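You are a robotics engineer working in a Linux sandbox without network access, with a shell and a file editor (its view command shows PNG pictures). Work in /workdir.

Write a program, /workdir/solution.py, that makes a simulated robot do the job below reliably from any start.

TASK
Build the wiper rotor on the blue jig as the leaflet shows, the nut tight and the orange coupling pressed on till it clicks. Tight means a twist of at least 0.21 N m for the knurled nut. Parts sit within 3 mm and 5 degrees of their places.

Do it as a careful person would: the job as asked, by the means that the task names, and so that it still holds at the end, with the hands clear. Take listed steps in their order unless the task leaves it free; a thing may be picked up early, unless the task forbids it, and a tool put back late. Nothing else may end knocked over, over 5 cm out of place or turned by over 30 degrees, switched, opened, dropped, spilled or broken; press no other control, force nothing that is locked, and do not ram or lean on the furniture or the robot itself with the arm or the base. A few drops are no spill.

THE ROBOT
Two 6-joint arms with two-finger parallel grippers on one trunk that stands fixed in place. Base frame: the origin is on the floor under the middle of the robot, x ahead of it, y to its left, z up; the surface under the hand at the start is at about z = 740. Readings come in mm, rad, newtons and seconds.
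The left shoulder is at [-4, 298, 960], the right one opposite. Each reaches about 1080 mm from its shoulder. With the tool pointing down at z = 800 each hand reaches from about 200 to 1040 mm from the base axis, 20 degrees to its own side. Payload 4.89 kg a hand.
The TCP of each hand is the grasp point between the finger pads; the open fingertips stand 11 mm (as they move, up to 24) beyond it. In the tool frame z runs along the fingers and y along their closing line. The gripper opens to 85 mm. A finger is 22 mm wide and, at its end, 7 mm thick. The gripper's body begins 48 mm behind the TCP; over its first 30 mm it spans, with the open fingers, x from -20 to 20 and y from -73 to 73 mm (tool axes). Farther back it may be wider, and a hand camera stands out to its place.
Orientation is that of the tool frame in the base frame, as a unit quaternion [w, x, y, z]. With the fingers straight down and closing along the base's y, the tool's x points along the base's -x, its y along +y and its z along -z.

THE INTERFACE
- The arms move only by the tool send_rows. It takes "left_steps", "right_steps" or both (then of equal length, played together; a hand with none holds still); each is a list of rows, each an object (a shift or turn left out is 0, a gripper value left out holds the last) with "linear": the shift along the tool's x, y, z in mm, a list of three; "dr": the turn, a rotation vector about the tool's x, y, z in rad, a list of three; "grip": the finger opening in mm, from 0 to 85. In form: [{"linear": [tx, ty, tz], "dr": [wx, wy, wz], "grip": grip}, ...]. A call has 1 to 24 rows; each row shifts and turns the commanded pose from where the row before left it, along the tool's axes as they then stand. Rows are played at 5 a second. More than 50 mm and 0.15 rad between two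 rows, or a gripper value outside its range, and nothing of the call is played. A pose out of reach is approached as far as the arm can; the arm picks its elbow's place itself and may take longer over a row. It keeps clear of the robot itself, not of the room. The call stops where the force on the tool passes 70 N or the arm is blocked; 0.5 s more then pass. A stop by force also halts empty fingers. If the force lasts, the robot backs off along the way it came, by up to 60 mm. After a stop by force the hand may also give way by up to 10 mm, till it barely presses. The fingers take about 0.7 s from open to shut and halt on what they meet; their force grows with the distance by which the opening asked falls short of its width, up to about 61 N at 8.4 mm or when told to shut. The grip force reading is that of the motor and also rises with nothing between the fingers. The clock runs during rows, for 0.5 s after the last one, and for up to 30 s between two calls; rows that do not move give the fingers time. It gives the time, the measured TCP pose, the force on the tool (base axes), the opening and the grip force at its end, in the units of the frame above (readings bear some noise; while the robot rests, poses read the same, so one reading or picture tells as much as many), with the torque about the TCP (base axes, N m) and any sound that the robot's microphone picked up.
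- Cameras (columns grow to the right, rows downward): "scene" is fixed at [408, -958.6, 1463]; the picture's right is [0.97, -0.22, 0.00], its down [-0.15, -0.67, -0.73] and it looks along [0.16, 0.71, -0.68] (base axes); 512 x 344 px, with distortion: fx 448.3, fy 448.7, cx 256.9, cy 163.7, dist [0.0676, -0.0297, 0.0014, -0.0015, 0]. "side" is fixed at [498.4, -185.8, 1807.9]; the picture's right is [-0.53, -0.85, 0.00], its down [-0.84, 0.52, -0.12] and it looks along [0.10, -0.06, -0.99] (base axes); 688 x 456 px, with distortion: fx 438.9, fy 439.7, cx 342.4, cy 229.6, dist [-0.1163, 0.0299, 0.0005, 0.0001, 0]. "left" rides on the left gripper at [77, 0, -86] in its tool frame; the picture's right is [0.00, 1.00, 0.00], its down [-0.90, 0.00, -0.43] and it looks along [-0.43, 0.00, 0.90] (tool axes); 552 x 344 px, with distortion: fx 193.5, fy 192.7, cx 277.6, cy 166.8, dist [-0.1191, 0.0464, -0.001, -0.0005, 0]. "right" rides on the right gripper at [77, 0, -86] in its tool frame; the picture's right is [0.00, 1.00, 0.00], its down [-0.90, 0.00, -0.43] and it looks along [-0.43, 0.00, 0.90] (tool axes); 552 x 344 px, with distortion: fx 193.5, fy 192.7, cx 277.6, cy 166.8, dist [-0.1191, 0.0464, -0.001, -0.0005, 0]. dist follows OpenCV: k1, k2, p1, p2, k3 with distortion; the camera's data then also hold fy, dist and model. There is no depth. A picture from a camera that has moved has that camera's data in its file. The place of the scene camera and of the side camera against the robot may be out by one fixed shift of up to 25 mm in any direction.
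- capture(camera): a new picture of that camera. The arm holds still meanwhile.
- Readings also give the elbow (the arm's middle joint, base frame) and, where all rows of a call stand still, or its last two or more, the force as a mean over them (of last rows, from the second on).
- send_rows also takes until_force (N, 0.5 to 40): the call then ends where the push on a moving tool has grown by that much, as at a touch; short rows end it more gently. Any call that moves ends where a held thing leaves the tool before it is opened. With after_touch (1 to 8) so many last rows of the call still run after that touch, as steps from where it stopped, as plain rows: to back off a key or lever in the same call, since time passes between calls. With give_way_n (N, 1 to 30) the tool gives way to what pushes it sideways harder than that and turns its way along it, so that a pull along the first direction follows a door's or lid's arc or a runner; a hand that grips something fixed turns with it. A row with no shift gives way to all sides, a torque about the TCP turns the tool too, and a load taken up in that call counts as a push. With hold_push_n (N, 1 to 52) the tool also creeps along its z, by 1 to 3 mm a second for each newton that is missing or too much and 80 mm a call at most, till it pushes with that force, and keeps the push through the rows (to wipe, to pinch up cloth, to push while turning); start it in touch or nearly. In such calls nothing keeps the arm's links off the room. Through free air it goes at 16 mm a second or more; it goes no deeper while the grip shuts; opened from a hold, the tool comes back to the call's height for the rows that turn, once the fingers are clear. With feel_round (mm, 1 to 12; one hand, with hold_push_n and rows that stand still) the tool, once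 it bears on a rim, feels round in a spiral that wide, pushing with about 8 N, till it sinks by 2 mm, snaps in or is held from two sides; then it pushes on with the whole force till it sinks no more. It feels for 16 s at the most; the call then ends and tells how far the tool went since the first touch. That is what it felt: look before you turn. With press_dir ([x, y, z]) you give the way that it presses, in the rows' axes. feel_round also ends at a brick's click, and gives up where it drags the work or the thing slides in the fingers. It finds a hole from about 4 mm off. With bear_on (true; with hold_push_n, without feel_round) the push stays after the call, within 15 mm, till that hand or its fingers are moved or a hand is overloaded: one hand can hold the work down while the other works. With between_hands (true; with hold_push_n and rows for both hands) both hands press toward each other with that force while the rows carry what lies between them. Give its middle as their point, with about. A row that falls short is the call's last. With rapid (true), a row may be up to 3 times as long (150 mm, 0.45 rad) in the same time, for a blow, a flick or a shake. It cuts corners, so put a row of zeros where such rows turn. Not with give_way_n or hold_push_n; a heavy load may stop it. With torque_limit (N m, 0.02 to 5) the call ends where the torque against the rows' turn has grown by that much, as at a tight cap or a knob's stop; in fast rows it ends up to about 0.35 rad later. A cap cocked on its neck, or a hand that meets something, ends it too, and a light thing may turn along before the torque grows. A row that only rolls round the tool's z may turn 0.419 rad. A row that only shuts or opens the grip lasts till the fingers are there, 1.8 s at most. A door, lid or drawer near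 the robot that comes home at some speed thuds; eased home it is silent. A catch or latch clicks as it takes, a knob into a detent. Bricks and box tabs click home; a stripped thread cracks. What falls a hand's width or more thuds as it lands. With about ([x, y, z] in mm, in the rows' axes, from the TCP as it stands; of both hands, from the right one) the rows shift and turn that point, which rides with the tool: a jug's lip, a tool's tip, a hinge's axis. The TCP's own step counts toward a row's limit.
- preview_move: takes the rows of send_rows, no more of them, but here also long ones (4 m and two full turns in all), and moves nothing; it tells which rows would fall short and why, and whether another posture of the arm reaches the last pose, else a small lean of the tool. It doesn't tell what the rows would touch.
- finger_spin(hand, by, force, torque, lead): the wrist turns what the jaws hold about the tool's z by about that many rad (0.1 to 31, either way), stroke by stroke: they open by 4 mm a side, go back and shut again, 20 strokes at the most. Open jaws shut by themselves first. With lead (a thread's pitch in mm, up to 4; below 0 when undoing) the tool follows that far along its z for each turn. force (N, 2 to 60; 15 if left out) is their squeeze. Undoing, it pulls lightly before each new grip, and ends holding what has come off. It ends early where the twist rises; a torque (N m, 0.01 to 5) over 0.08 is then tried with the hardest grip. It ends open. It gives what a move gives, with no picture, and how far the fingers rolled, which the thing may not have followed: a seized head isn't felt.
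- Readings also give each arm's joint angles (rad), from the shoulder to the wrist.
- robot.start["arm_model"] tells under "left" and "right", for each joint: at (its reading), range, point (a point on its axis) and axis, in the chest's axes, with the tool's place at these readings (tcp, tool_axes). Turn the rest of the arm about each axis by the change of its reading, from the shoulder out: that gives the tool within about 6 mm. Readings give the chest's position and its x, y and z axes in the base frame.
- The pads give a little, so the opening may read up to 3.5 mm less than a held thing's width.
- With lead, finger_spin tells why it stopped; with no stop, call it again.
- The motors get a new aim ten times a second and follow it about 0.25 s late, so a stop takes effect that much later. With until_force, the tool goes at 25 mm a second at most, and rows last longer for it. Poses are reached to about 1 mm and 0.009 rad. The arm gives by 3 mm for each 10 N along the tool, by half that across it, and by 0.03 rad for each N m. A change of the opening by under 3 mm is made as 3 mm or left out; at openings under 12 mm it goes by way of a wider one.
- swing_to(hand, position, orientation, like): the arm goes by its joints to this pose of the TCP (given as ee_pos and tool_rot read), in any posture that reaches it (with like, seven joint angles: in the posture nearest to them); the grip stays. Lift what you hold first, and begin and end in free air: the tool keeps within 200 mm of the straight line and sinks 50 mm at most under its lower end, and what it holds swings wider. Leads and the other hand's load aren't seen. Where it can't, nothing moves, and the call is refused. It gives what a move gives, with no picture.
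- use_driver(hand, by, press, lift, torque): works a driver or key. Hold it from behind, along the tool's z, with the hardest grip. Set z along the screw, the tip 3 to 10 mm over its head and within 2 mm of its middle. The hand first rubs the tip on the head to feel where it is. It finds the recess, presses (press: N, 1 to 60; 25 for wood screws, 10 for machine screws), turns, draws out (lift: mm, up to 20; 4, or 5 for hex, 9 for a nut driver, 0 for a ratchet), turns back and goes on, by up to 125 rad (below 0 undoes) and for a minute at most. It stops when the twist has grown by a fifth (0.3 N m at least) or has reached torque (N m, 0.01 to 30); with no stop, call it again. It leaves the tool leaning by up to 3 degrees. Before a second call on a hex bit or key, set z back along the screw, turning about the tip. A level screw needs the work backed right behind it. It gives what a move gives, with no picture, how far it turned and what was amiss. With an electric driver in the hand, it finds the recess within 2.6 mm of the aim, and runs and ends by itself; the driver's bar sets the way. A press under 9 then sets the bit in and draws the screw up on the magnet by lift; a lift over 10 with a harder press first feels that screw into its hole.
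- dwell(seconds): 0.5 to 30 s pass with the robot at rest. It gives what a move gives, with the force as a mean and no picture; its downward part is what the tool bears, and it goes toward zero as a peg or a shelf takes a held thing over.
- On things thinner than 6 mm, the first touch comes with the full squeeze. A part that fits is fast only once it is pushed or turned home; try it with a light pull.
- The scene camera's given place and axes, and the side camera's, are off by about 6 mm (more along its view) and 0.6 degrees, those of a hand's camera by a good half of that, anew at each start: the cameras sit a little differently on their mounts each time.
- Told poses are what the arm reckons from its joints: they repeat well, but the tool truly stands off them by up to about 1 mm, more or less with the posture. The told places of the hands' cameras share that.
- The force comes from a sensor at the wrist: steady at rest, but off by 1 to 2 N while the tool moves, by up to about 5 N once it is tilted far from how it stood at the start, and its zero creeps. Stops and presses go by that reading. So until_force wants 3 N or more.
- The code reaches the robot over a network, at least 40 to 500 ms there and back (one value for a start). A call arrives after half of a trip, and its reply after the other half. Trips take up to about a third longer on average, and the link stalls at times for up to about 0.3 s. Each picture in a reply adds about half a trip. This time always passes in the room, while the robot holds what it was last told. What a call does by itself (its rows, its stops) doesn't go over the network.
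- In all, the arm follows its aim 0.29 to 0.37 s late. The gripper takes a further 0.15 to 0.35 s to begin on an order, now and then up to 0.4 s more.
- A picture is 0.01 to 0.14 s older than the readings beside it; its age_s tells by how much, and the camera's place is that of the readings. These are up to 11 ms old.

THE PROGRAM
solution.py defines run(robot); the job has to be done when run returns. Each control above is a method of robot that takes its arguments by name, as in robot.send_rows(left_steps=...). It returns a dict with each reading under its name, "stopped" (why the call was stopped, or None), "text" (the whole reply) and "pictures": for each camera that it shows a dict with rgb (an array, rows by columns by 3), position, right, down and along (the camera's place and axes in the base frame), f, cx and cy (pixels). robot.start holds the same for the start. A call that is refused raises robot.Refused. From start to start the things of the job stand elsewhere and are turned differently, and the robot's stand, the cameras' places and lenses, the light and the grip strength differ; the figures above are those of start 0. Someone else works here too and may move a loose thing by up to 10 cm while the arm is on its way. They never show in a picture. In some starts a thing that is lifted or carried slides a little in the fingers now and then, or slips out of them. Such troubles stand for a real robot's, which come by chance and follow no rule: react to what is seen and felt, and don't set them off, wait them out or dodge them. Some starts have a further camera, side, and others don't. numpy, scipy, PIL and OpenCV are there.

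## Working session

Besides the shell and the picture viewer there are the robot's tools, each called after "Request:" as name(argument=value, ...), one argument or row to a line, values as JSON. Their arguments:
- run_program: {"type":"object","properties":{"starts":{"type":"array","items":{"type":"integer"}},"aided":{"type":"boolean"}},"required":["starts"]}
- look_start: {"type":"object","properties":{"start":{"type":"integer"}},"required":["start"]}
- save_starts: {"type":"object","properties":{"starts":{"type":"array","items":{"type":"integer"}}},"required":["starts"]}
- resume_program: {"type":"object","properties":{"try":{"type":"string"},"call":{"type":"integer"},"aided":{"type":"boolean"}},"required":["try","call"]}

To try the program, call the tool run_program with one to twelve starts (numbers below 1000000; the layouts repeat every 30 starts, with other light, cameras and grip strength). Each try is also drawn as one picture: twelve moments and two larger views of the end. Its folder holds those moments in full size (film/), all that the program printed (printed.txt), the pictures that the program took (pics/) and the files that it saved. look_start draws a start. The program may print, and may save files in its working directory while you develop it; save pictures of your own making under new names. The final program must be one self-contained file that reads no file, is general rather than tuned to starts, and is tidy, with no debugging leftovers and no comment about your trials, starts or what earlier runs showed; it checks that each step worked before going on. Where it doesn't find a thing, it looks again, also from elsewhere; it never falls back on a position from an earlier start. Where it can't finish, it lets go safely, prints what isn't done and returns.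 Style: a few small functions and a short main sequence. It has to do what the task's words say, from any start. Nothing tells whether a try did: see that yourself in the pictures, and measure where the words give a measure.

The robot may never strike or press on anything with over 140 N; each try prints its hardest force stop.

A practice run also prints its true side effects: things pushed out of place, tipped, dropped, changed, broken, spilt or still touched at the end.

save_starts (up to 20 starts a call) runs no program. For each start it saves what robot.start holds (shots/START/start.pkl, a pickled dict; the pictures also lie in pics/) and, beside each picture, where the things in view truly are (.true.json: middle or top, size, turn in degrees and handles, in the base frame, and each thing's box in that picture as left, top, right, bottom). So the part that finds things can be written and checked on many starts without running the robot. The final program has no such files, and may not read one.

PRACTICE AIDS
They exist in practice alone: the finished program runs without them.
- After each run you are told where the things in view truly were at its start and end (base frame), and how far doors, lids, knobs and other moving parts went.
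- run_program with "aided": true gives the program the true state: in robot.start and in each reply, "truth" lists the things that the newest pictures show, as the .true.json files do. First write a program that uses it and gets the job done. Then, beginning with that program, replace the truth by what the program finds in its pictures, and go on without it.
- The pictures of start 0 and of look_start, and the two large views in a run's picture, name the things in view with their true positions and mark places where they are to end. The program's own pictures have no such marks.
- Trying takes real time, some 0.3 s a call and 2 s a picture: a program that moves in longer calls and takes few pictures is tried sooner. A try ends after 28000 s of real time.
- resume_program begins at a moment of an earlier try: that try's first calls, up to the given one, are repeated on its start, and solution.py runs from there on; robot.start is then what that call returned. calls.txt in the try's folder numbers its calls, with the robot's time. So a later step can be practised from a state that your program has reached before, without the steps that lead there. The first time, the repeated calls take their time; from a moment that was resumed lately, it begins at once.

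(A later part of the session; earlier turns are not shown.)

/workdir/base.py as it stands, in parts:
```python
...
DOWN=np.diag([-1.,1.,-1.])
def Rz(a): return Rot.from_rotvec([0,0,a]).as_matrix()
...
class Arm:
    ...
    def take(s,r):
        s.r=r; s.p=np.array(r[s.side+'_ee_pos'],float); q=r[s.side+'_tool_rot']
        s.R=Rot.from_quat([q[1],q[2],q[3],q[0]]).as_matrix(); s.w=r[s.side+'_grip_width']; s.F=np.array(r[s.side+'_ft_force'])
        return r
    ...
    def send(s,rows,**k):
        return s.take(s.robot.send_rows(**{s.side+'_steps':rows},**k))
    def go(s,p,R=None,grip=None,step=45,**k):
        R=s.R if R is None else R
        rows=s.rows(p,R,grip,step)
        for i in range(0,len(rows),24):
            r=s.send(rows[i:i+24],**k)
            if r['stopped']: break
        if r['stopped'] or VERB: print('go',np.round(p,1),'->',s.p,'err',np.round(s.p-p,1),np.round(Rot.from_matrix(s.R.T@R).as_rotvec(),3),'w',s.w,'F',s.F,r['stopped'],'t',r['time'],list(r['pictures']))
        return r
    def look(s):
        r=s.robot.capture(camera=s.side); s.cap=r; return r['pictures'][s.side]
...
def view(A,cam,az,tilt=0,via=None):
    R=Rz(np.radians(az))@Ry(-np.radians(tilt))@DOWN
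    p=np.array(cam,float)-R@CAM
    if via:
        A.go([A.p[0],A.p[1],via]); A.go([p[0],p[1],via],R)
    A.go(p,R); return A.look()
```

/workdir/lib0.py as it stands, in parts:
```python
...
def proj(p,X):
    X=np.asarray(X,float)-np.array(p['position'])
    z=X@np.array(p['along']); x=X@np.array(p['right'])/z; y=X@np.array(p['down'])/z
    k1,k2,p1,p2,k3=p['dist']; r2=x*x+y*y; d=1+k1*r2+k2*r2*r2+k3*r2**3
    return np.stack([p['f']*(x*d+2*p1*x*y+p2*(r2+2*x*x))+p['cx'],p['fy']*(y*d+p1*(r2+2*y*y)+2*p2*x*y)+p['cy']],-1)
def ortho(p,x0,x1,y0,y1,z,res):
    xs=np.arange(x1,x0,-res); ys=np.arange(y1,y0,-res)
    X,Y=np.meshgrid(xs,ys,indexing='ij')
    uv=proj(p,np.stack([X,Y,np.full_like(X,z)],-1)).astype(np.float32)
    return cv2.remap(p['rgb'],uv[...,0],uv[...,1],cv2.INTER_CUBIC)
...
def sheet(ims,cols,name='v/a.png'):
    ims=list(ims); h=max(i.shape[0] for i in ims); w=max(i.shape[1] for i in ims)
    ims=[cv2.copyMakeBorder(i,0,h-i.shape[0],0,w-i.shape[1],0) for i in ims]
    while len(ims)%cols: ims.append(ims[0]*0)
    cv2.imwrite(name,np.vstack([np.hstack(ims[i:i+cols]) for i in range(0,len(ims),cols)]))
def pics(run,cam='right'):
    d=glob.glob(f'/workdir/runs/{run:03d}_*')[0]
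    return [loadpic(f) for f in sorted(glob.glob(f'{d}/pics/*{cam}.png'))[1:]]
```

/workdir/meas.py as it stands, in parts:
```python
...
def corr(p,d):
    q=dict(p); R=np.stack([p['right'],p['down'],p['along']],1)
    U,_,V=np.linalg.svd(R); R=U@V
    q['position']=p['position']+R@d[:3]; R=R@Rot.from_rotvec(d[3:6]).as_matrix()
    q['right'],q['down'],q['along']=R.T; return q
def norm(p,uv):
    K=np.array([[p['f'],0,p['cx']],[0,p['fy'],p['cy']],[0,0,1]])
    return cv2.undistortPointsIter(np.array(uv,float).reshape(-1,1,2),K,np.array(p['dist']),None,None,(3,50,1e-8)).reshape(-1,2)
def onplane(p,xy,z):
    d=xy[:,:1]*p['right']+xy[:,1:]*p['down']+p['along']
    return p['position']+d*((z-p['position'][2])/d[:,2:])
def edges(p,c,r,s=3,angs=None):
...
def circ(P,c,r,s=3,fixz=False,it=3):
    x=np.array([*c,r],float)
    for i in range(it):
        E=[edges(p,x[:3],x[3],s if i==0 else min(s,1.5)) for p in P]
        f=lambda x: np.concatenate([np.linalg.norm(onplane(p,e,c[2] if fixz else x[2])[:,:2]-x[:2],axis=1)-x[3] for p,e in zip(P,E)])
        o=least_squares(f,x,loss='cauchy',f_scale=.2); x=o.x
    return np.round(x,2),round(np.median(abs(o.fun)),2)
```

View /workdir/v/a.png

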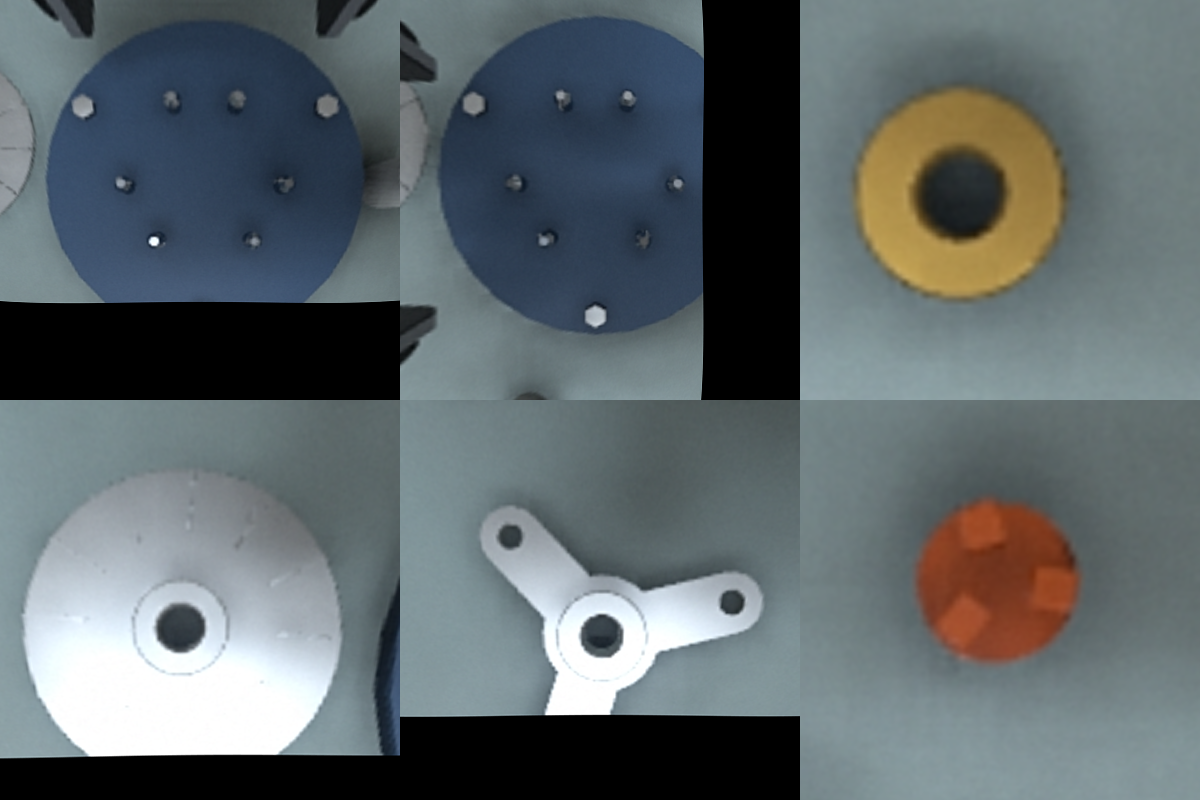

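```bash
cd /workdir; cat > body.py <<'E'
def run(robot):
    L=Arm(robot,'left'); A=Arm(robot,'right')
    L.go([500,450,1100],DOWN)
    J=np.array([565,-300,750.])
    A.go([565,-300,1050],DOWN)
    for az,h,back,tilt in [(0,290,60,0),(70,290,100,0),(140,290,0,0),(140,150,0,0),(70,150,0,0),(0,150,30,0),(-60,150,0,0),(-120,150,0,0),(-120,290,100,0),(-60,290,0,0),(0,230,150,20),(0,250,-50,-25),(90,230,150,20),(90,250,-50,-25)]:
        view(A,J+[0,0,h]-Rz(np.radians(az))@[back,0,0],az,tilt)
E
cat base.py body.py > solution.py
```

```text
(no output)
```

Request:
run_program(
  starts=[11],
)

```text
start 11: the program ran to its end; ended at 42 s after 30 calls; force stops 0; side effects: none; picture: runs/007_start11/film.png
truly, at the start (base frame, mm): rotor shaft middle [405.0, 12.0, 832.0], turned 66.0 degrees; guide rod middle [715.0, -255.0, 811.0], turned -90.0 degrees; thrust bush middle [702.0, -178.0, 746.0], turned -41.0 degrees; wiper roller middle [360.0, -311.0, 756.0], turned -67.0 degrees; wiper roller middle [615.0, -525.0, 756.0], turned 138.0 degrees; wiper roller middle [358.0, -408.0, 756.0], turned 66.0 degrees; guide rod middle [715.0, -300.0, 811.0], turned -90.0 degrees; thrust bush middle [504.0, -518.0, 746.0], turned 11.0 degrees; wiper roller middle [445.0, -263.0, 756.0], turned 23.0 degrees; wiper roller middle [446.0, -536.0, 756.0], turned 167.0 degrees; wiper roller middle [499.0, -577.0, 756.0], turned 154.0 degrees; guide rod middle [715.0, -345.0, 811.0], turned -90.0 degrees; thrust bush middle [629.0, -442.0, 746.0], turned 144.0 degrees; wiper roller middle [579.0, -646.0, 756.0], turned -22.0 degrees; wiper roller middle [572.0, -395.0, 756.0], turned -48.0 degrees; wiper roller middle [719.0, -464.0, 756.0], turned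 119.0 degrees
truly, at the end (base frame, mm): rotor shaft middle [405.0, 12.0, 832.0], turned 66.0 degrees; guide rod middle [715.0, -255.0, 811.0], turned -90.0 degrees; thrust bush middle [702.0, -178.0, 746.0], turned -41.0 degrees; wiper roller middle [360.0, -311.0, 756.0], turned -67.0 degrees; wiper roller middle [615.0, -525.0, 756.0], turned 138.0 degrees; wiper roller middle [358.0, -408.0, 756.0], turned 66.0 degrees; guide rod middle [715.0, -300.0, 811.0], turned -90.0 degrees; thrust bush middle [504.0, -518.0, 746.0], turned 11.0 degrees; wiper roller middle [364.0, -268.0, 756.0], turned 22.0 degrees; wiper roller middle [446.0, -536.0, 756.0], turned 167.0 degrees; wiper roller middle [499.0, -577.0, 756.0], turned 154.0 degrees; guide rod middle [715.0, -345.0, 811.0], turned -90.0 degrees; thrust bush middle [629.0, -442.0, 746.0], turned 144.0 degrees; wiper roller middle [579.0, -646.0, 756.0], turned -22.0 degrees; wiper roller middle [572.0, -395.0, 756.0], turned -48.0 degrees; wiper roller middle [719.0, -464.0, 756.0], turned 119.0 degrees
```

```bash
cd /workdir; cat > ba1.py <<'E'
from meas import *
P=pics(7)
F=[[565,-300,750,80]]+[[565+70*np.cos(a),-300+70*np.sin(a),753,5.4] for a in np.radians([60,180,-60])]
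F+=[[x,y,772,12] for x,y in [(360,-311),(615,-525),(358,-408),(446,-536),(499,-577),(572,-395),(719,-464)]]
F=np.array(F,float); d=np.zeros(6)
for it,s in enumerate([8,5,3,2,1.5,1.5]):
    E=[(i,k,edges(corr(p,d),f[:3],f[3],s if k==0 else min(s,4)*(1 if k<4 else 1))) for i,p in enumerate(P) for k,f in enumerate(F if it>1 else F[:4])]
    E=[e for e in E if len(e[2])>(25 if e[1]==0 else 60)]
    def res(x,split=False):
        Q=[corr(p,x[:6]) for p in P]; G=x[6:].reshape(-1,4); out=[]
        for i,k,e in E:
            out.append((np.linalg.norm(onplane(Q[i],e,G[k,2])[:,:2]-G[k,:2],axis=1)-G[k,3])*150/np.linalg.norm(Q[i]['position']-G[k,:3]))
        return out if split else np.concatenate(out+[(x[6:]-F.ravel())*.05])
    o=least_squares(res,np.r_[d,F.ravel()],loss='cauchy',f_scale=.3,x_scale=np.r_[1,1,1,.005,.005,.005,np.ones(F.size)],max_nfev=30)
    d=o.x[:6]; F=o.x[6:].reshape(-1,4); print(np.round(d[:3],2),np.round(np.degrees(d[3:]),3),np.median(abs(o.fun)))
np.set_printoptions(suppress=True)
print(np.round(F,2)); np.save('cal11.npy',d)
for p in P: print(circ([corr(p,d)],F[0,:3],F[0,3],1.5,fixz=True))
E
python3 ba1.py
```

```text
[ 2.27 -0.35 -2.43] [-0.286  0.329 -1.884] 0.9697176022386882
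[ 1.94 -1.51 -2.48] [-0.36   0.547 -0.705] 0.5841206235461247
[ 1.73 -1.09 -3.15] [-0.283  0.545 -0.343] 0.25926659793180856
[ 1.55 -0.92 -3.06] [-0.24   0.547 -0.149] 0.2258626269178429
[ 1.51 -0.94 -3.08] [-0.239  0.543 -0.104] 0.20281320275014436
[ 1.5  -0.93 -3.13] [-0.241  0.544 -0.096] 0.20795193439764736
[[ 575.15 -299.49  747.57   82.11]
 [ 600.37 -230.3   749.44    8.15]
 [ 496.71 -298.83  751.09    3.06]
 [ 600.49 -357.17  752.84    5.13]
 [ 360.26 -311.3   771.69   11.76]
 [ 615.17 -524.51  771.61   12.01]
 [ 358.82 -408.25  771.93   11.76]
 [ 446.68 -535.16  771.87   11.81]
 [ 499.4  -576.64  771.49   11.87]
 [ 572.29 -394.67  771.36   11.87]
 [ 719.11 -463.07  771.61   12.06]]
(array([ 575.03, -299.83,  747.57,   81.86]), np.float64(0.24))
(array([ 575.08, -299.89, -245.77,   81.96]), np.float64(0.36))
(array([ 575.26, -299.48, 1739.75,   81.88]), np.float64(0.3))
(array([ 574.94, -299.35, -245.31,   82.15]), np.float64(0.2))
(array([ 575.03, -299.33,  747.51,   82.08]), np.float64(0.2))
(array([ 575.47, -299.3 ,  747.57,   82.24]), np.float64(0.19))
(array([ 563.47, -296.74, 1741.44,   15.16]), np.float64(0.12))
(array([ 575.11, -299.5 , 3726.6 ,   82.1 ]), np.float64(0.29))
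(array([ 575.38, -299.44, -245.61,   82.29]), np.float64(0.27))
(array([ 574.73, -299.61,  747.66,   82.06]), np.float64(0.3))
(array([ 574.53, -299.58,  747.26,   82.37]), np.float64(0.35))
(array([ 575.15, -299.85, -245.62,   82.16]), np.float64(0.24))
(array([ 575.07, -299.63,  747.76,   82.41]), np.float64(0.36))
(array([ 575.13, -299.69,  747.71,   81.93]), np.float64(0.24))
```

```bash
cd /workdir; cat > m2.py <<'E'
from meas import *
np.set_printoptions(suppress=True)
d=np.load('cal11.npy'); P=[corr(p,d) for p in pics(6)]; P7=[corr(p,d) for p in pics(7)]
def side(p,c,z0,z1,w,res=0.125):
    a=np.array(c[:2])-p['position'][:2]; a/=np.linalg.norm(a); r=np.array([a[1],-a[0],0])
    Z,U=np.meshgrid(np.arange(z1,z0,-res),np.arange(-w,w,res),indexing='ij')
    uv=proj(p,np.array([c[0],c[1],0])+U[...,None]*r+Z[...,None]*np.array([0,0,1.])).astype(np.float32)
    im=cv2.remap(p['rgb'],uv[...,0],uv[...,1],cv2.INTER_LANCZOS4)[...,::-1].astype(float); im=np.clip(im*1.4,0,255).astype(np.uint8).copy()
    for z in range(int(z0),int(z1)):
        if z%5==0: y=int((z1-z)/res); cv2.line(im,(0,y),(12,y),(0,0,255)); cv2.putText(im,str(z),(14,y+4),0,.35,(0,0,255))
    for u in range(-int(w),int(w)):
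        if u%5==0: x=int((u+w)/res); cv2.line(im,(x,0),(x,12),(0,0,255))
    return im
if __name__=='__main__':
    for n,V,c,r in [('nut',[3,4],[511,-436,750],16),('nuthole',[3,4],[511,-436,750],7),('disc',[8,9],[592,-161,743],48),('dischub',[8,9],[592,-161,755],14),('dischole',[8,9],[592,-161,755],7),('sphub',[12,13],[618,43,756],14),('sphole',[12,13],[618,43,756],7)]:
        print(n,circ([P[i] for i in V[:1]],c,r,4,fixz=True),circ([P[i] for i in V],c,r,4))
    ims=[]
    for i,c,z,h in [(0,(575,-300),758,50),(3,(510,-440),750,30),(8,(595,-160),745,60),(12,(620,45),748,60),(5,(680,-565),765,30),(14,(405,12),755,60)]:
        ims.append(cv2.resize(ortho(P[i],c[0]-h,c[0]+h,c[1]-h,c[1]+h,z,h/200)[...,::-1],(400,400)))
    sheet(ims,3)
E
python3 m2.py
```

```text
nut (array([ 509.41, -431.18,  749.53,   15.57]), np.float64(0.08)) (array([ 509.34, -431.35,  751.33,   15.48]), np.float64(0.16))
nuthole (array([ 509.39, -431.18,  750.7 ,    7.2 ]), np.float64(0.12)) (array([ 509.36, -431.35,  751.58,    7.02]), np.float64(0.14))
disc (array([ 595.15, -156.8 , 1709.05,   49.12]), np.float64(0.17)) (array([ 595.13, -156.79,  742.1 ,   49.37]), np.float64(0.19))
dischub (array([ 592.91, -159.72,  755.  ,   10.32]), np.float64(0.29)) (array([ 592.65, -160.19,  754.51,    9.95]), np.float64(0.5))
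dischole (array([ 592.51, -159.87,  755.29,    9.9 ]), np.float64(0.36)) (array([ 592.34, -159.53,  751.93,   10.29]), np.float64(0.48))
sphub (array([ 627.12,   46.43, -221.32,    1.64]), np.float64(0.04)) (array([616.07,  47.27, 758.81,  14.59]), np.float64(0.2))
sphole (array([ 616.42,   46.97, -220.67,    7.26]), np.float64(0.1)) (array([616.65,  47.01, 758.16,   7.05]), np.float64(0.11))
```

View /workdir/v/a.png

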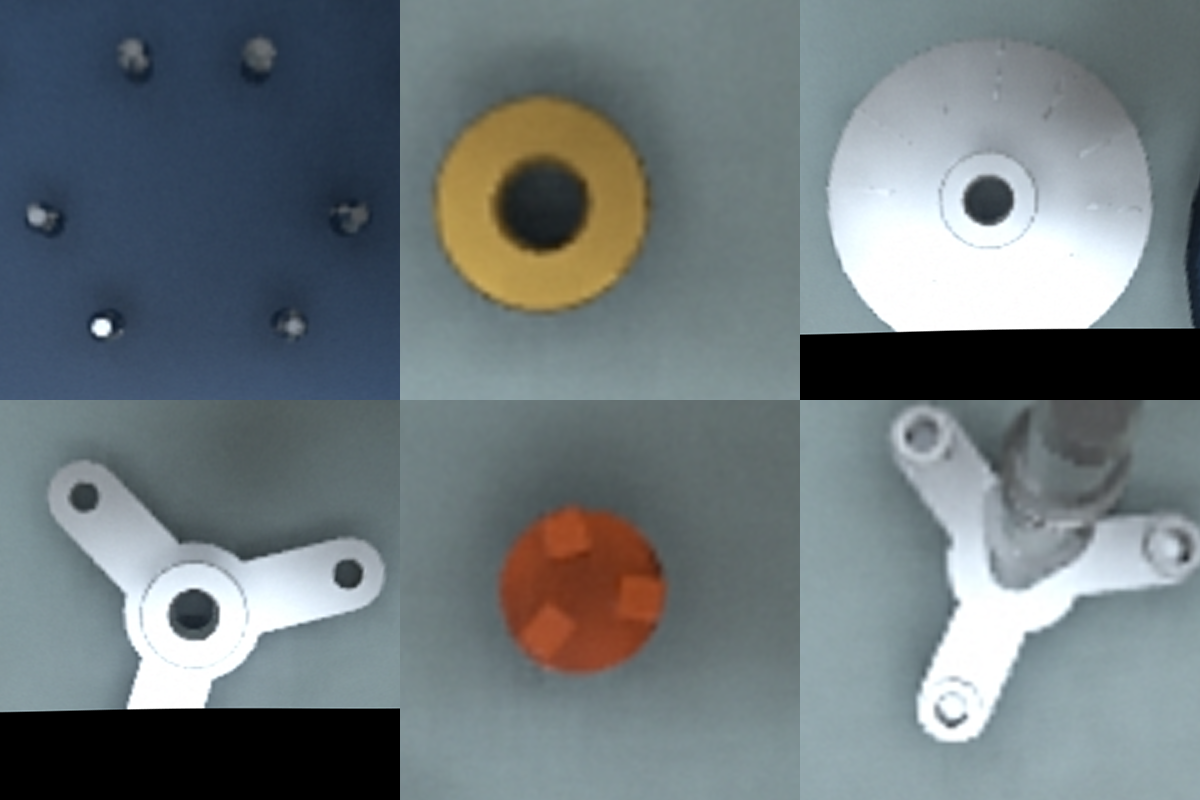

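```bash
cd /workdir; cat > m3.py <<'E'
from m2 import *
for n,V,c,r in [('dischub',[8,9],[595,-156.8,753],14),('dischole',[8,9],[595,-156.8,753],7),('sparmhole1',[12,13],[651,78.5,748],4.4),('sparmhole2',[12,13],[628,0.5,748],4.4),('coup',[5,6],[680.7,-563.6,762],12),('roller hole',[0,1,2],[572.3,-394.7,772],5)]:
    print(n,circ([P[i] for i in V[:1]],c,r,2,fixz=True),circ([P[i] for i in V],c,r,2))
print('roller hole',circ(P7[3:8],[572.3,-394.7,772],5,2))
print('bush',circ(P[3:6]+P7[3:8],[629,-442,752],5,2))
for a in [66,186,306]:
    c=[405.2+48*np.cos(np.radians(a)),12+48*np.sin(np.radians(a)),755]
    print(np.round(c,1),circ([P[i] for i in (14,15,18,19)],c,4.5,1.5),circ([P[i] for i in (14,15,18,19)],c,8,1.5))
ims=[side(P[16],(405.2,12),860,930,15,.1),side(P[17],(405.2,12),860,930,15,.1),side(P[11],(715,-300),850,885,15,.1),side(P[7],(680.7,-563.6),730,785,20,.1),side(P[2],(575+36,-300+15.5),740,770,15,.1)]
sheet(ims,5)
E
python3 m3.py
```

```text
dischub (array([ 594.65, -156.7 ,  753.47,   13.53]), np.float64(0.23)) (array([ 594.64, -156.69,  753.25,   13.57]), np.float64(0.21))
dischole (array([ 595.2 , -156.81,  752.76,    7.09]), np.float64(0.07)) (array([ 595.2 , -156.86,  753.08,    7.04]), np.float64(0.12))
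sparmhole1 (array([650.94,  79.84, 748.  ,   4.39]), np.float64(0.11)) (array([651.03,  80.05, 747.49,   4.39]), np.float64(0.14))
sparmhole2 (array([627.93,   0.62, 748.01,   4.42]), np.float64(0.1)) (array([627.93,   0.63, 747.51,   4.44]), np.float64(0.18))
coup (array([ 681.81, -562.45,  760.87,   12.62]), np.float64(0.09)) (array([ 682.21, -562.73,  758.77,   12.97]), np.float64(0.08))
roller hole (array([ 550.9 , -286.02, 1809.34,    0.66]), np.float64(0.03)) (array([ 572.54, -394.51,  770.91,    4.59]), np.float64(0.14))
roller hole (array([ 572.15, -393.35,  772.26,    4.55]), np.float64(0.17))
bush (array([ 629.73, -441.86,  751.16,    3.3 ]), np.float64(0.22))
[424.7  55.9 755. ] (array([425.74,  55.61, 755.63,   5.29]), np.float64(0.46)) (array([425.08,  56.53, 754.29,   7.97]), np.float64(0.56))
[357.5   7.  755. ] (array([357.84,   7.64, 755.15,   4.13]), np.float64(0.4)) (array([357.38,   5.6 , 755.38,   7.95]), np.float64(0.48))
[433.4 -26.8 755. ] (array([433.79, -27.68, 756.81,   4.93]), np.float64(0.48)) (array([432.36, -28.37, 755.35,   8.51]), np.float64(0.5))
```

View /workdir/v/a.png

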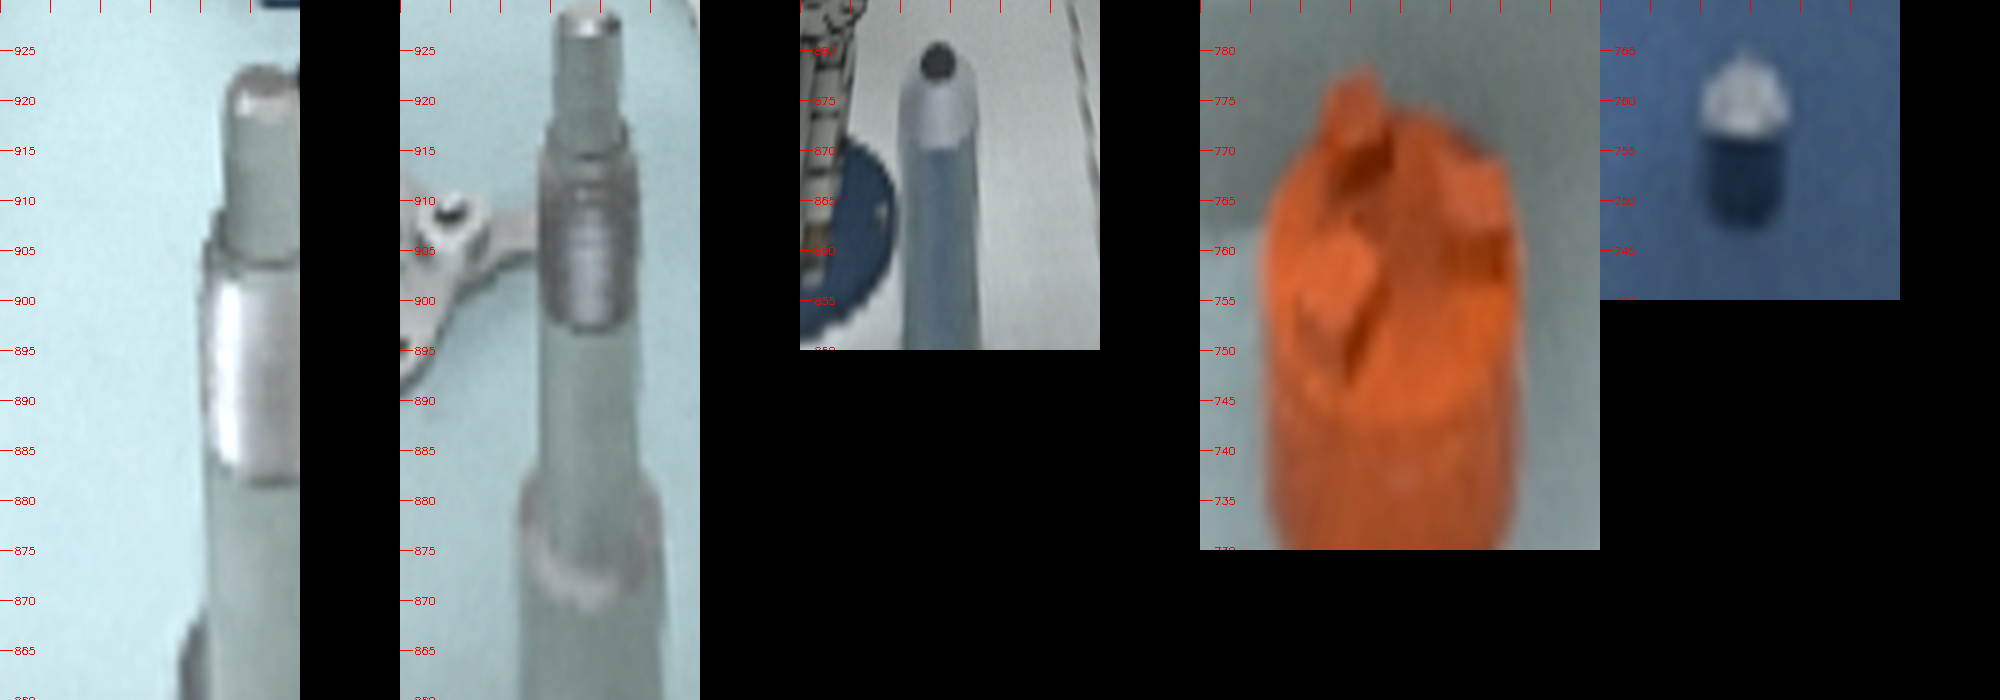

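```bash
cd /workdir; cat > m3.py <<'E'
from m2 import *
for a in [36,156,276]:
    c=[416.3+48*np.cos(np.radians(a)),7.7+48*np.sin(np.radians(a)),755]
    print(np.round(c,1),circ([P[i] for i in (14,15,18,19)],c,4.5,1.5),circ([P[i] for i in (14,15,18,19)],c,8,1.5))
c=(416.3,7.7)
s=(416.3+48*np.cos(np.radians(276)),7.7+48*np.sin(np.radians(276)))
ims=[side(P[16],c,860,930,15,.1),side(P[17],c,860,930,15,.1),side(P[18],c,820,890,15,.1),side(P[19],c,820,890,15,.1),side(P[18],s,720,790,15,.1),side(P[19],s,720,790,15,.1)]
sheet(ims,6)
E
python3 m3.py
```

```text
[455.1  35.9 755. ] (array([454.68,  35.54, 755.3 ,   5.  ]), np.float64(0.36)) (array([455.23,  35.45, 754.17,   8.39]), np.float64(0.44))
[372.4  27.2 755. ] (array([371.54,  26.94, 754.48,   4.18]), np.float64(0.41)) (array([371.28,  26.87, 754.26,   8.81]), np.float64(0.45))
[421.3 -40.  755. ] (array([421.04, -40.99, 756.01,   4.66]), np.float64(0.35)) (array([420.92, -40.73, 755.61,   8.56]), np.float64(0.4))
```

View /workdir/v/a.png

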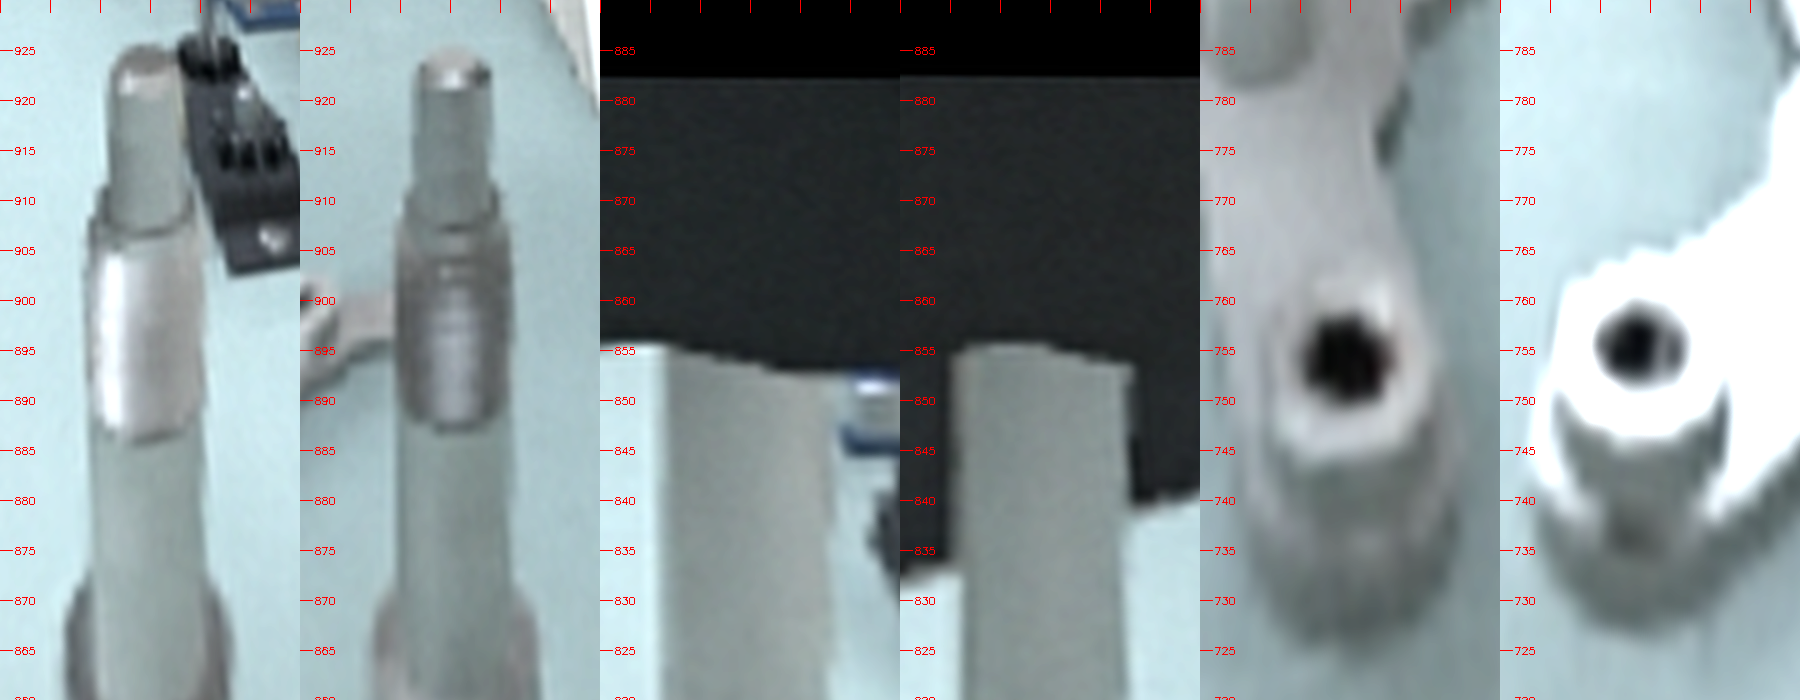

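```bash
cd /workdir
cat > body.py <<'E'
def run(robot):
    L=Arm(robot,'left'); A=Arm(robot,'right')
    def pr(t): print(t,A.p,np.round(Rot.from_matrix(A.R@DOWN.T).as_rotvec(),3),A.F,A.w,A.r['right_grip_force'],A.r['time'],A.r['stopped'])
    T=np.array([520,-680,900.])
    A.go(T,DOWN); pr('go')
    for i in range(2): A.send([{}]); pr('zero')
    A.take(robot.dwell(seconds=1)); pr('dwell')
    for i in range(3): A.go(T,DOWN); pr('again')
    for i in range(3): A.send([{'linear':[0,0,10]}]); pr('z10')
    for i in range(3): A.send([{'linear':[0,0.3,0]}]); pr('y.3')
    A.send([{'linear':[0,0,5]}]*4,until_force=5); pr('z20 uf')
    A.send([{'linear':[0,0,5]}]*4+[{}]*2); pr('z20 + zeros')
    for w in (85,40,20,0):
        A.go([430,-680,790],DOWN,grip=w); A.send([{}]*3); pr('w%d'%w); A.look()
        A.go([430,-680,735],DOWN,step=3,until_force=4); pr('touch'); A.send([{}]*2); pr('rest')
    print(A.r['text'])
    A.go([430,-680,900],DOWN)
    print(robot.preview_move(right_steps=[{'linear':[-600,0,0]}])['text'])
E
cat base.py body.py > solution.py
```

```text
(no output)
```

Request:
run_program(
  starts=[11],
)

```text
start 11: the program ran to its end; ended at 53 s after 37 calls; force stops 0; side effects: none; picture: runs/008_start11/film.png
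truly, at the start (base frame, mm): rotor shaft middle [405.0, 12.0, 832.0], turned 66.0 degrees; guide rod middle [715.0, -255.0, 811.0], turned -90.0 degrees; thrust bush middle [702.0, -178.0, 746.0], turned -41.0 degrees; wiper roller middle [360.0, -311.0, 756.0], turned -67.0 degrees; wiper roller middle [615.0, -525.0, 756.0], turned 138.0 degrees; wiper roller middle [358.0, -408.0, 756.0], turned 66.0 degrees; guide rod middle [715.0, -300.0, 811.0], turned -90.0 degrees; thrust bush middle [504.0, -518.0, 746.0], turned 11.0 degrees; wiper roller middle [445.0, -263.0, 756.0], turned 23.0 degrees; wiper roller middle [446.0, -536.0, 756.0], turned 167.0 degrees; wiper roller middle [499.0, -577.0, 756.0], turned 154.0 degrees; guide rod middle [715.0, -345.0, 811.0], turned -90.0 degrees; thrust bush middle [629.0, -442.0, 746.0], turned 144.0 degrees; wiper roller middle [579.0, -646.0, 756.0], turned -22.0 degrees; wiper roller middle [572.0, -395.0, 756.0], turned -48.0 degrees; wiper roller middle [719.0, -464.0, 756.0], turned 119.0 degrees
truly, at the end (base frame, mm): rotor shaft middle [405.0, 12.0, 832.0], turned 66.0 degrees; guide rod middle [715.0, -255.0, 811.0], turned -90.0 degrees; thrust bush middle [702.0, -178.0, 746.0], turned -41.0 degrees; wiper roller middle [360.0, -311.0, 756.0], turned -67.0 degrees; wiper roller middle [615.0, -525.0, 756.0], turned 138.0 degrees; wiper roller middle [358.0, -408.0, 756.0], turned 66.0 degrees; guide rod middle [715.0, -300.0, 811.0], turned -90.0 degrees; thrust bush middle [504.0, -518.0, 746.0], turned 11.0 degrees; wiper roller middle [445.0, -263.0, 756.0], turned 23.0 degrees; wiper roller middle [446.0, -536.0, 756.0], turned 167.0 degrees; wiper roller middle [499.0, -577.0, 756.0], turned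 154.0 degrees; guide rod middle [715.0, -345.0, 811.0], turned -90.0 degrees; thrust bush middle [629.0, -442.0, 746.0], turned 144.0 degrees; wiper roller middle [579.0, -646.0, 756.0], turned -22.0 degrees; wiper roller middle [572.0, -395.0, 756.0], turned -48.0 degrees; wiper roller middle [719.0, -464.0, 756.0], turned 119.0 degrees
e, as far along as the tool got
rest [ 429.5 -680.5  762.4] [-0.002 -0.004  0.   ] [-0.4  0.4  1.2] 40.0 0.6 36.3 None
w20 [ 430.3 -679.7  790. ] [-0.006  0.006  0.   ] [-0.4  0.   0.6] 20.0 0.0 39.4 None
go [ 430 -680  735] -> [ 429.7 -679.7  764.3] err [-0.3  0.3 29.3] [0.    0.002 0.   ] w 20.0 F [-0.2 -0.1  0.9] stopped in row 11 (right hand): the force on the tool changed by as much as was asked; the commanded pose now lies on the row's line, as far along as the tool got t 42.6 []
touch [ 429.7 -679.7  764.3] [ 0.    -0.002  0.   ] [-0.2 -0.1  0.9] 20.0 0.0 42.6 stopped in row 11 (right hand): the force on the tool changed by as much as was asked; the commanded pose now lies on the row's line, as far along as the tool got
rest [ 429.8 -679.6  764.3] [ 0.    -0.002  0.   ] [ 0.  -0.2  0.4] 20.0 0.0 43.9 None
w0 [ 430.  -679.8  789.7] [ 0.    -0.002  0.   ] [-0.7 -0.2  0.6] 0.0 30.2 47.0 None
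go [ 430 -680  735] -> [ 430.  -679.8  763.6] err [ 0.   0.2 28.6] [0. 0. 0.] w 0.0 F [0.1 0.4 1.9] stopped in row 11 (right hand): the force on the tool changed by as much as was asked; the commanded pose now lies on the row's line, as far along as the tool got t 50.2 []
touch [ 430.  -679.8  763.6] [0. 0. 0.] [0.1 0.4 1.9] 0.0 30.8 50.2 stopped in row 11 (right hand): the force on the tool changed by as much as was asked; the commanded pose now lies on the row's line, as far along as the tool got
rest [ 430.  -679.8  763.6] [ 0.    -0.002  0.   ] [0.  0.  0.9] 0.0 30.5 51.4 None
time: 51.4
left_ee_pos: [559.7, 33.1, 1052.0]
left_tool_rot: [-0.001, -0.001, 1.0, 0.0]
left_ft_force: [0.2, -1.0, -0.1]
left_mean force: [-0.07, -1.19, 0.19]
left_ft_torque: [0.15, 0.01, -0.01]
left_grip_width: 85.2
left_grip_force: 0.0
left_joint angles: [0.445, 0.316, 0.0, 1.435, 1.749, 1.571, 0.447]
left_elbow: [176.2, 357.1, 1364.0]
right_ee_pos: [430.0, -679.8, 763.6]
right_tool_rot: [0.001, 0.0, 1.0, 0.0]
right_ft_force: [0.0, 0.0, 0.9]
right_mean force: [-0.06, 0.07, 0.82]
right_ft_torque: [-0.02, -0.01, 0.01]
right_grip_width: 0.0
right_grip_force: 30.5
right_joint angles: [-0.913, 0.374, 0.0, 2.3, 2.676, 1.571, -0.915]
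right_elbow: [160.1, -539.1, 1356.0]
right joints allow a turn about the tool's z of: [3.84, -2.094]
chest position: [0.1, 0.2, 960.0]
chest axes: [[1.0, 0.0, 0.0], [0.0, 1.0, 0.0], [0.0, 0.0, 1.0]]
right hand would fall short: row 1 (row 1: joint 3 at its end (1 is at the shoulder); short by 102.0 mm and 0.0 rad; no clear posture reaches the last pose from here)
```

```bash
cd /workdir; head -24 runs/008_start11/printed.txt | cut -c1-130; python3 - <<'E'
from lib0 import *
sheet([p['rgb'][::-1,::-1,::-1] for p in pics(8)],2)
E
```

```text
go [ 519.8 -680.2  900.4] [0. 0. 0.] [-0.4  0.2  0.5] 85.2 0.1 2.6 None
zero [ 519.8 -680.2  900.4] [0. 0. 0.] [-0.5  0.3  0.3] 85.2 0.1 4.5 None
zero [ 519.8 -680.2  900.4] [0. 0. 0.] [-0.5  0.   0.2] 85.2 0.0 5.6 None
dwell [ 519.8 -680.2  900.4] [0. 0. 0.] [-0.3  0.1  0. ] 85.2 0.1 7.3 None
again [ 519.7 -680.2  899.7] [0. 0. 0.] [0.1 0.6 0.1] 85.2 0.1 8.3 None
again [ 519.7 -680.2  899.6] [0. 0. 0.] [-0.2  0.8  0. ] 85.2 0.1 9.3 None
again [ 520.6 -679.7  900.4] [0. 0. 0.] [-0.1  0.3  0.7] 85.2 0.0 10.4 None
z10 [ 520.9 -679.9  890. ] [0. 0. 0.] [-0.3  0.2  0.6] 85.2 0.1 11.4 None
z10 [ 520.8 -679.8  880.8] [0. 0. 0.] [0.8 0.4 0.9] 85.2 0.1 12.4 None
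z10 [ 520.8 -679.7  870.2] [0. 0. 0.] [0.  0.5 1.5] 85.2 0.1 13.5 None
y.3 [ 520.8 -679.7  870.3] [0. 0. 0.] [0.  0.  1.4] 85.2 0.1 14.5 None
y.3 [ 520.7 -679.7  870.2] [0. 0. 0.] [0.  0.  1.2] 85.2 0.0 15.6 None
y.3 [ 520.4 -679.   870.4] [0. 0. 0.] [-0.3  0.3  1.5] 85.2 0.1 16.6 None
z20 uf [ 520.5 -678.9  849.9] [0. 0. 0.] [0.  0.9 1.4] 85.2 0.0 18.2 None
z20 + zeros [ 520.4 -679.   830.4] [0. 0. 0.] [0.3 0.3 0.4] 85.2 0.1 20.2 None
w85 [ 430.3 -679.3  790.1] [0. 0. 0.] [0.  0.7 0.6] 85.2 0.1 23.1 None
go [ 430 -680  735] -> [ 430.9 -680.   750.6] err [ 0.9  0.  15.6] [0. 0. 0.] w 85.2 F [0.1 0.6 1.8] stopped in row 16 (right hand
touch [ 430.9 -680.   750.6] [0. 0. 0.] [0.1 0.6 1.8] 85.2 0.3 27.3 stopped in row 16 (right hand): the force on the tool changed 
rest [ 430.9 -679.9  750.6] [0. 0. 0.] [-0.1  0.5  1.1] 85.2 0.0 28.5 None
w40 [ 429.6 -679.8  790.3] [0.006 0.    0.   ] [-0.2  0.3  0.3] 40.0 0.0 31.7 None
go [ 430 -680  735] -> [ 429.5 -680.5  762.4] err [-0.5 -0.5 27.4] [-0.002  0.002  0.   ] w 40.0 F [0.  0.8 1.6] stopped in row 12
touch [ 429.5 -680.5  762.4] [-0.002 -0.002  0.   ] [0.  0.8 1.6] 40.0 0.4 35.1 stopped in row 12 (right hand): the force on the t
rest [ 429.5 -680.5  762.4] [-0.002 -0.004  0.   ] [-0.4  0.4  1.2] 40.0 0.6 36.3 None
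w20 [ 430.3 -679.7  790. ] [-0.006  0.006  0.   ] [-0.4  0.   0.6] 20.0 0.0 39.4 None
```

View /workdir/v/a.png

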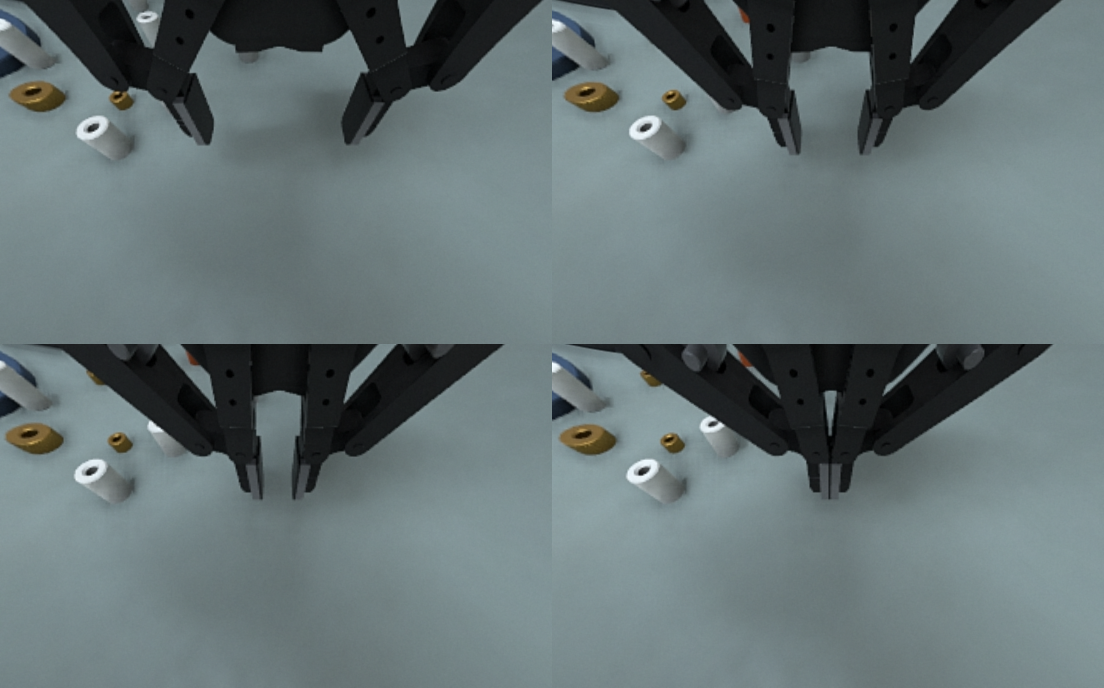

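```bash
cd /workdir
cat > base.py <<'E'
import numpy as np, cv2, pickle, time
from scipy.spatial.transform import Rotation as Rot
np.set_printoptions(suppress=True,precision=2,linewidth=200)
DOWN=np.diag([-1.,1.,-1.])
def Rz(a): return Rot.from_rotvec([0,0,a]).as_matrix()
def Ry(a): return Rot.from_rotvec([0,a,0]).as_matrix()
def ori(az,tilt=0): return Rz(np.radians(az))@Ry(-np.radians(tilt))@DOWN
class Arm:
    def __init__(s,robot,side):
        s.robot=robot; s.side=side; s.take(robot.start)
    def take(s,r):
        s.r=r; s.p=np.array(r[s.side+'_ee_pos'],float); q=r[s.side+'_tool_rot']
        s.R=Rot.from_quat([q[1],q[2],q[3],q[0]]).as_matrix(); s.w=r[s.side+'_grip_width']; s.F=np.array(r[s.side+'_ft_force'])
        s.ap,s.aR=s.p,s.R
        return r
    def send(s,rows,**k):
        return s.take(s.robot.send_rows(**{s.side+'_steps':rows},**k))
    def go(s,p,R=None,grip=None,step=45,**k):
        R=s.aR if R is None else R; p=np.array(p,float)
        d=p-s.ap; rv=Rot.from_matrix(s.aR.T@R).as_rotvec()
        n=max(1,int(np.ceil(max(np.linalg.norm(d)/step,np.linalg.norm(rv)/.14))))
        rows=[]
        for i in range(n):
            Ri=s.aR@Rot.from_rotvec(rv*i/n).as_matrix()
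            row={'linear':(Ri.T@d/n).tolist(),'dr':(rv/n).tolist()}
            if grip is not None: row['grip']=grip
            rows.append(row)
        for i in range(0,len(rows),24):
            r=s.send(rows[i:i+24],**k)
            if r['stopped']: break
        if not r['stopped'] and np.linalg.norm(s.p-p)<3:
            s.ap=(s.p+p)/2; s.aR=s.R@Rot.from_rotvec(Rot.from_matrix(s.R.T@R).as_rotvec()/2).as_matrix()
        return r
    def grip(s,w):
        a=s.ap,s.aR; r=s.send([{'grip':w},{},{}]); s.ap,s.aR=a; return r
    def z(s,z,**k): return s.go([s.ap[0],s.ap[1],z],**k)
    def look(s):
        return s.robot.capture(camera=s.side)
    def pr(s,t):
        r=s.r; extra=[l for l in r['text'].split('\n') if not any(l.startswith(x) for x in ('left','right','time','chest','truth','stopped'))]
        print(t,s.p,'F',s.F,'T',r[s.side+'_ft_torque'],'w',s.w,r[s.side+'_grip_force'],'t',r['time'],(r['stopped'] or '')[:70],extra or '')
CAM=np.array([77.,0,-86])
def tr(A,name,near):
    r=A.look(); T=[t for t in r.get('truth',[]) if t['name']==name]
    if T:
        t=min(T,key=lambda t:np.linalg.norm(np.array(t['centre'])-near)); print('   truth',name,t['centre'],'yaw',t['yaw'],'tilt',t['tilt'],t['foot_top_z'],'rel',np.array(t['centre'])-A.p); return t
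def pick(A,xy,z,az,wo,wc,safe=960):
    A.z(max(safe,A.p[2])); A.go([*xy,safe],ori(az),grip=wo); A.go([*xy,z+40],ori(az)); A.go([*xy,z],ori(az),step=5,until_force=5); A.pr('down'); A.grip(wc); A.pr('grip')
def put(A,xy,z0,z1,az,safe=960,f=8):
    A.z(safe); A.go([*xy,safe],ori(az)); A.go([*xy,z0],ori(az)); A.go([*xy,z0],ori(az)); A.pr('hover'); A.look(); A.go([*xy,z1],ori(az),step=4,until_force=f); A.pr('in')
J=np.array([575.1,-299.6])
SOCK=[J+48*np.array([np.cos(a),np.sin(a)]) for a in np.radians([0,120,240])]
AZ=[30,-30,30]
E
cat > body.py <<'E'
def run(robot):
    L=Arm(robot,'left'); A=Arm(robot,'right')
    L.go([500,450,1100],DOWN)
    pick(A,[416,7.5],899,36,35,0,1000)
    A.z(940); A.pr('lift'); tr(A,'rotor shaft',A.p)
    put(A,J,930,900,0,1060); A.grip(35); A.z(1000); tr(A,'rotor shaft',A.p)
    for k,y in enumerate([-299.6,-254.6,-344.6]):
        pick(A,[715.1,y],876,0,22,0,975); A.z(920); A.pr('lift'); tr(A,'guide rod',A.p-[0,0,65])
        put(A,SOCK[k],903,872,AZ[k],1080); tr(A,'guide rod',A.p-[0,0,65]); A.grip(22); A.z(975); tr(A,'guide rod',[*SOCK[k],820])
    robot.capture(camera='scene')
E
cat base.py body.py > solution.py
```

```text
(no output)
```

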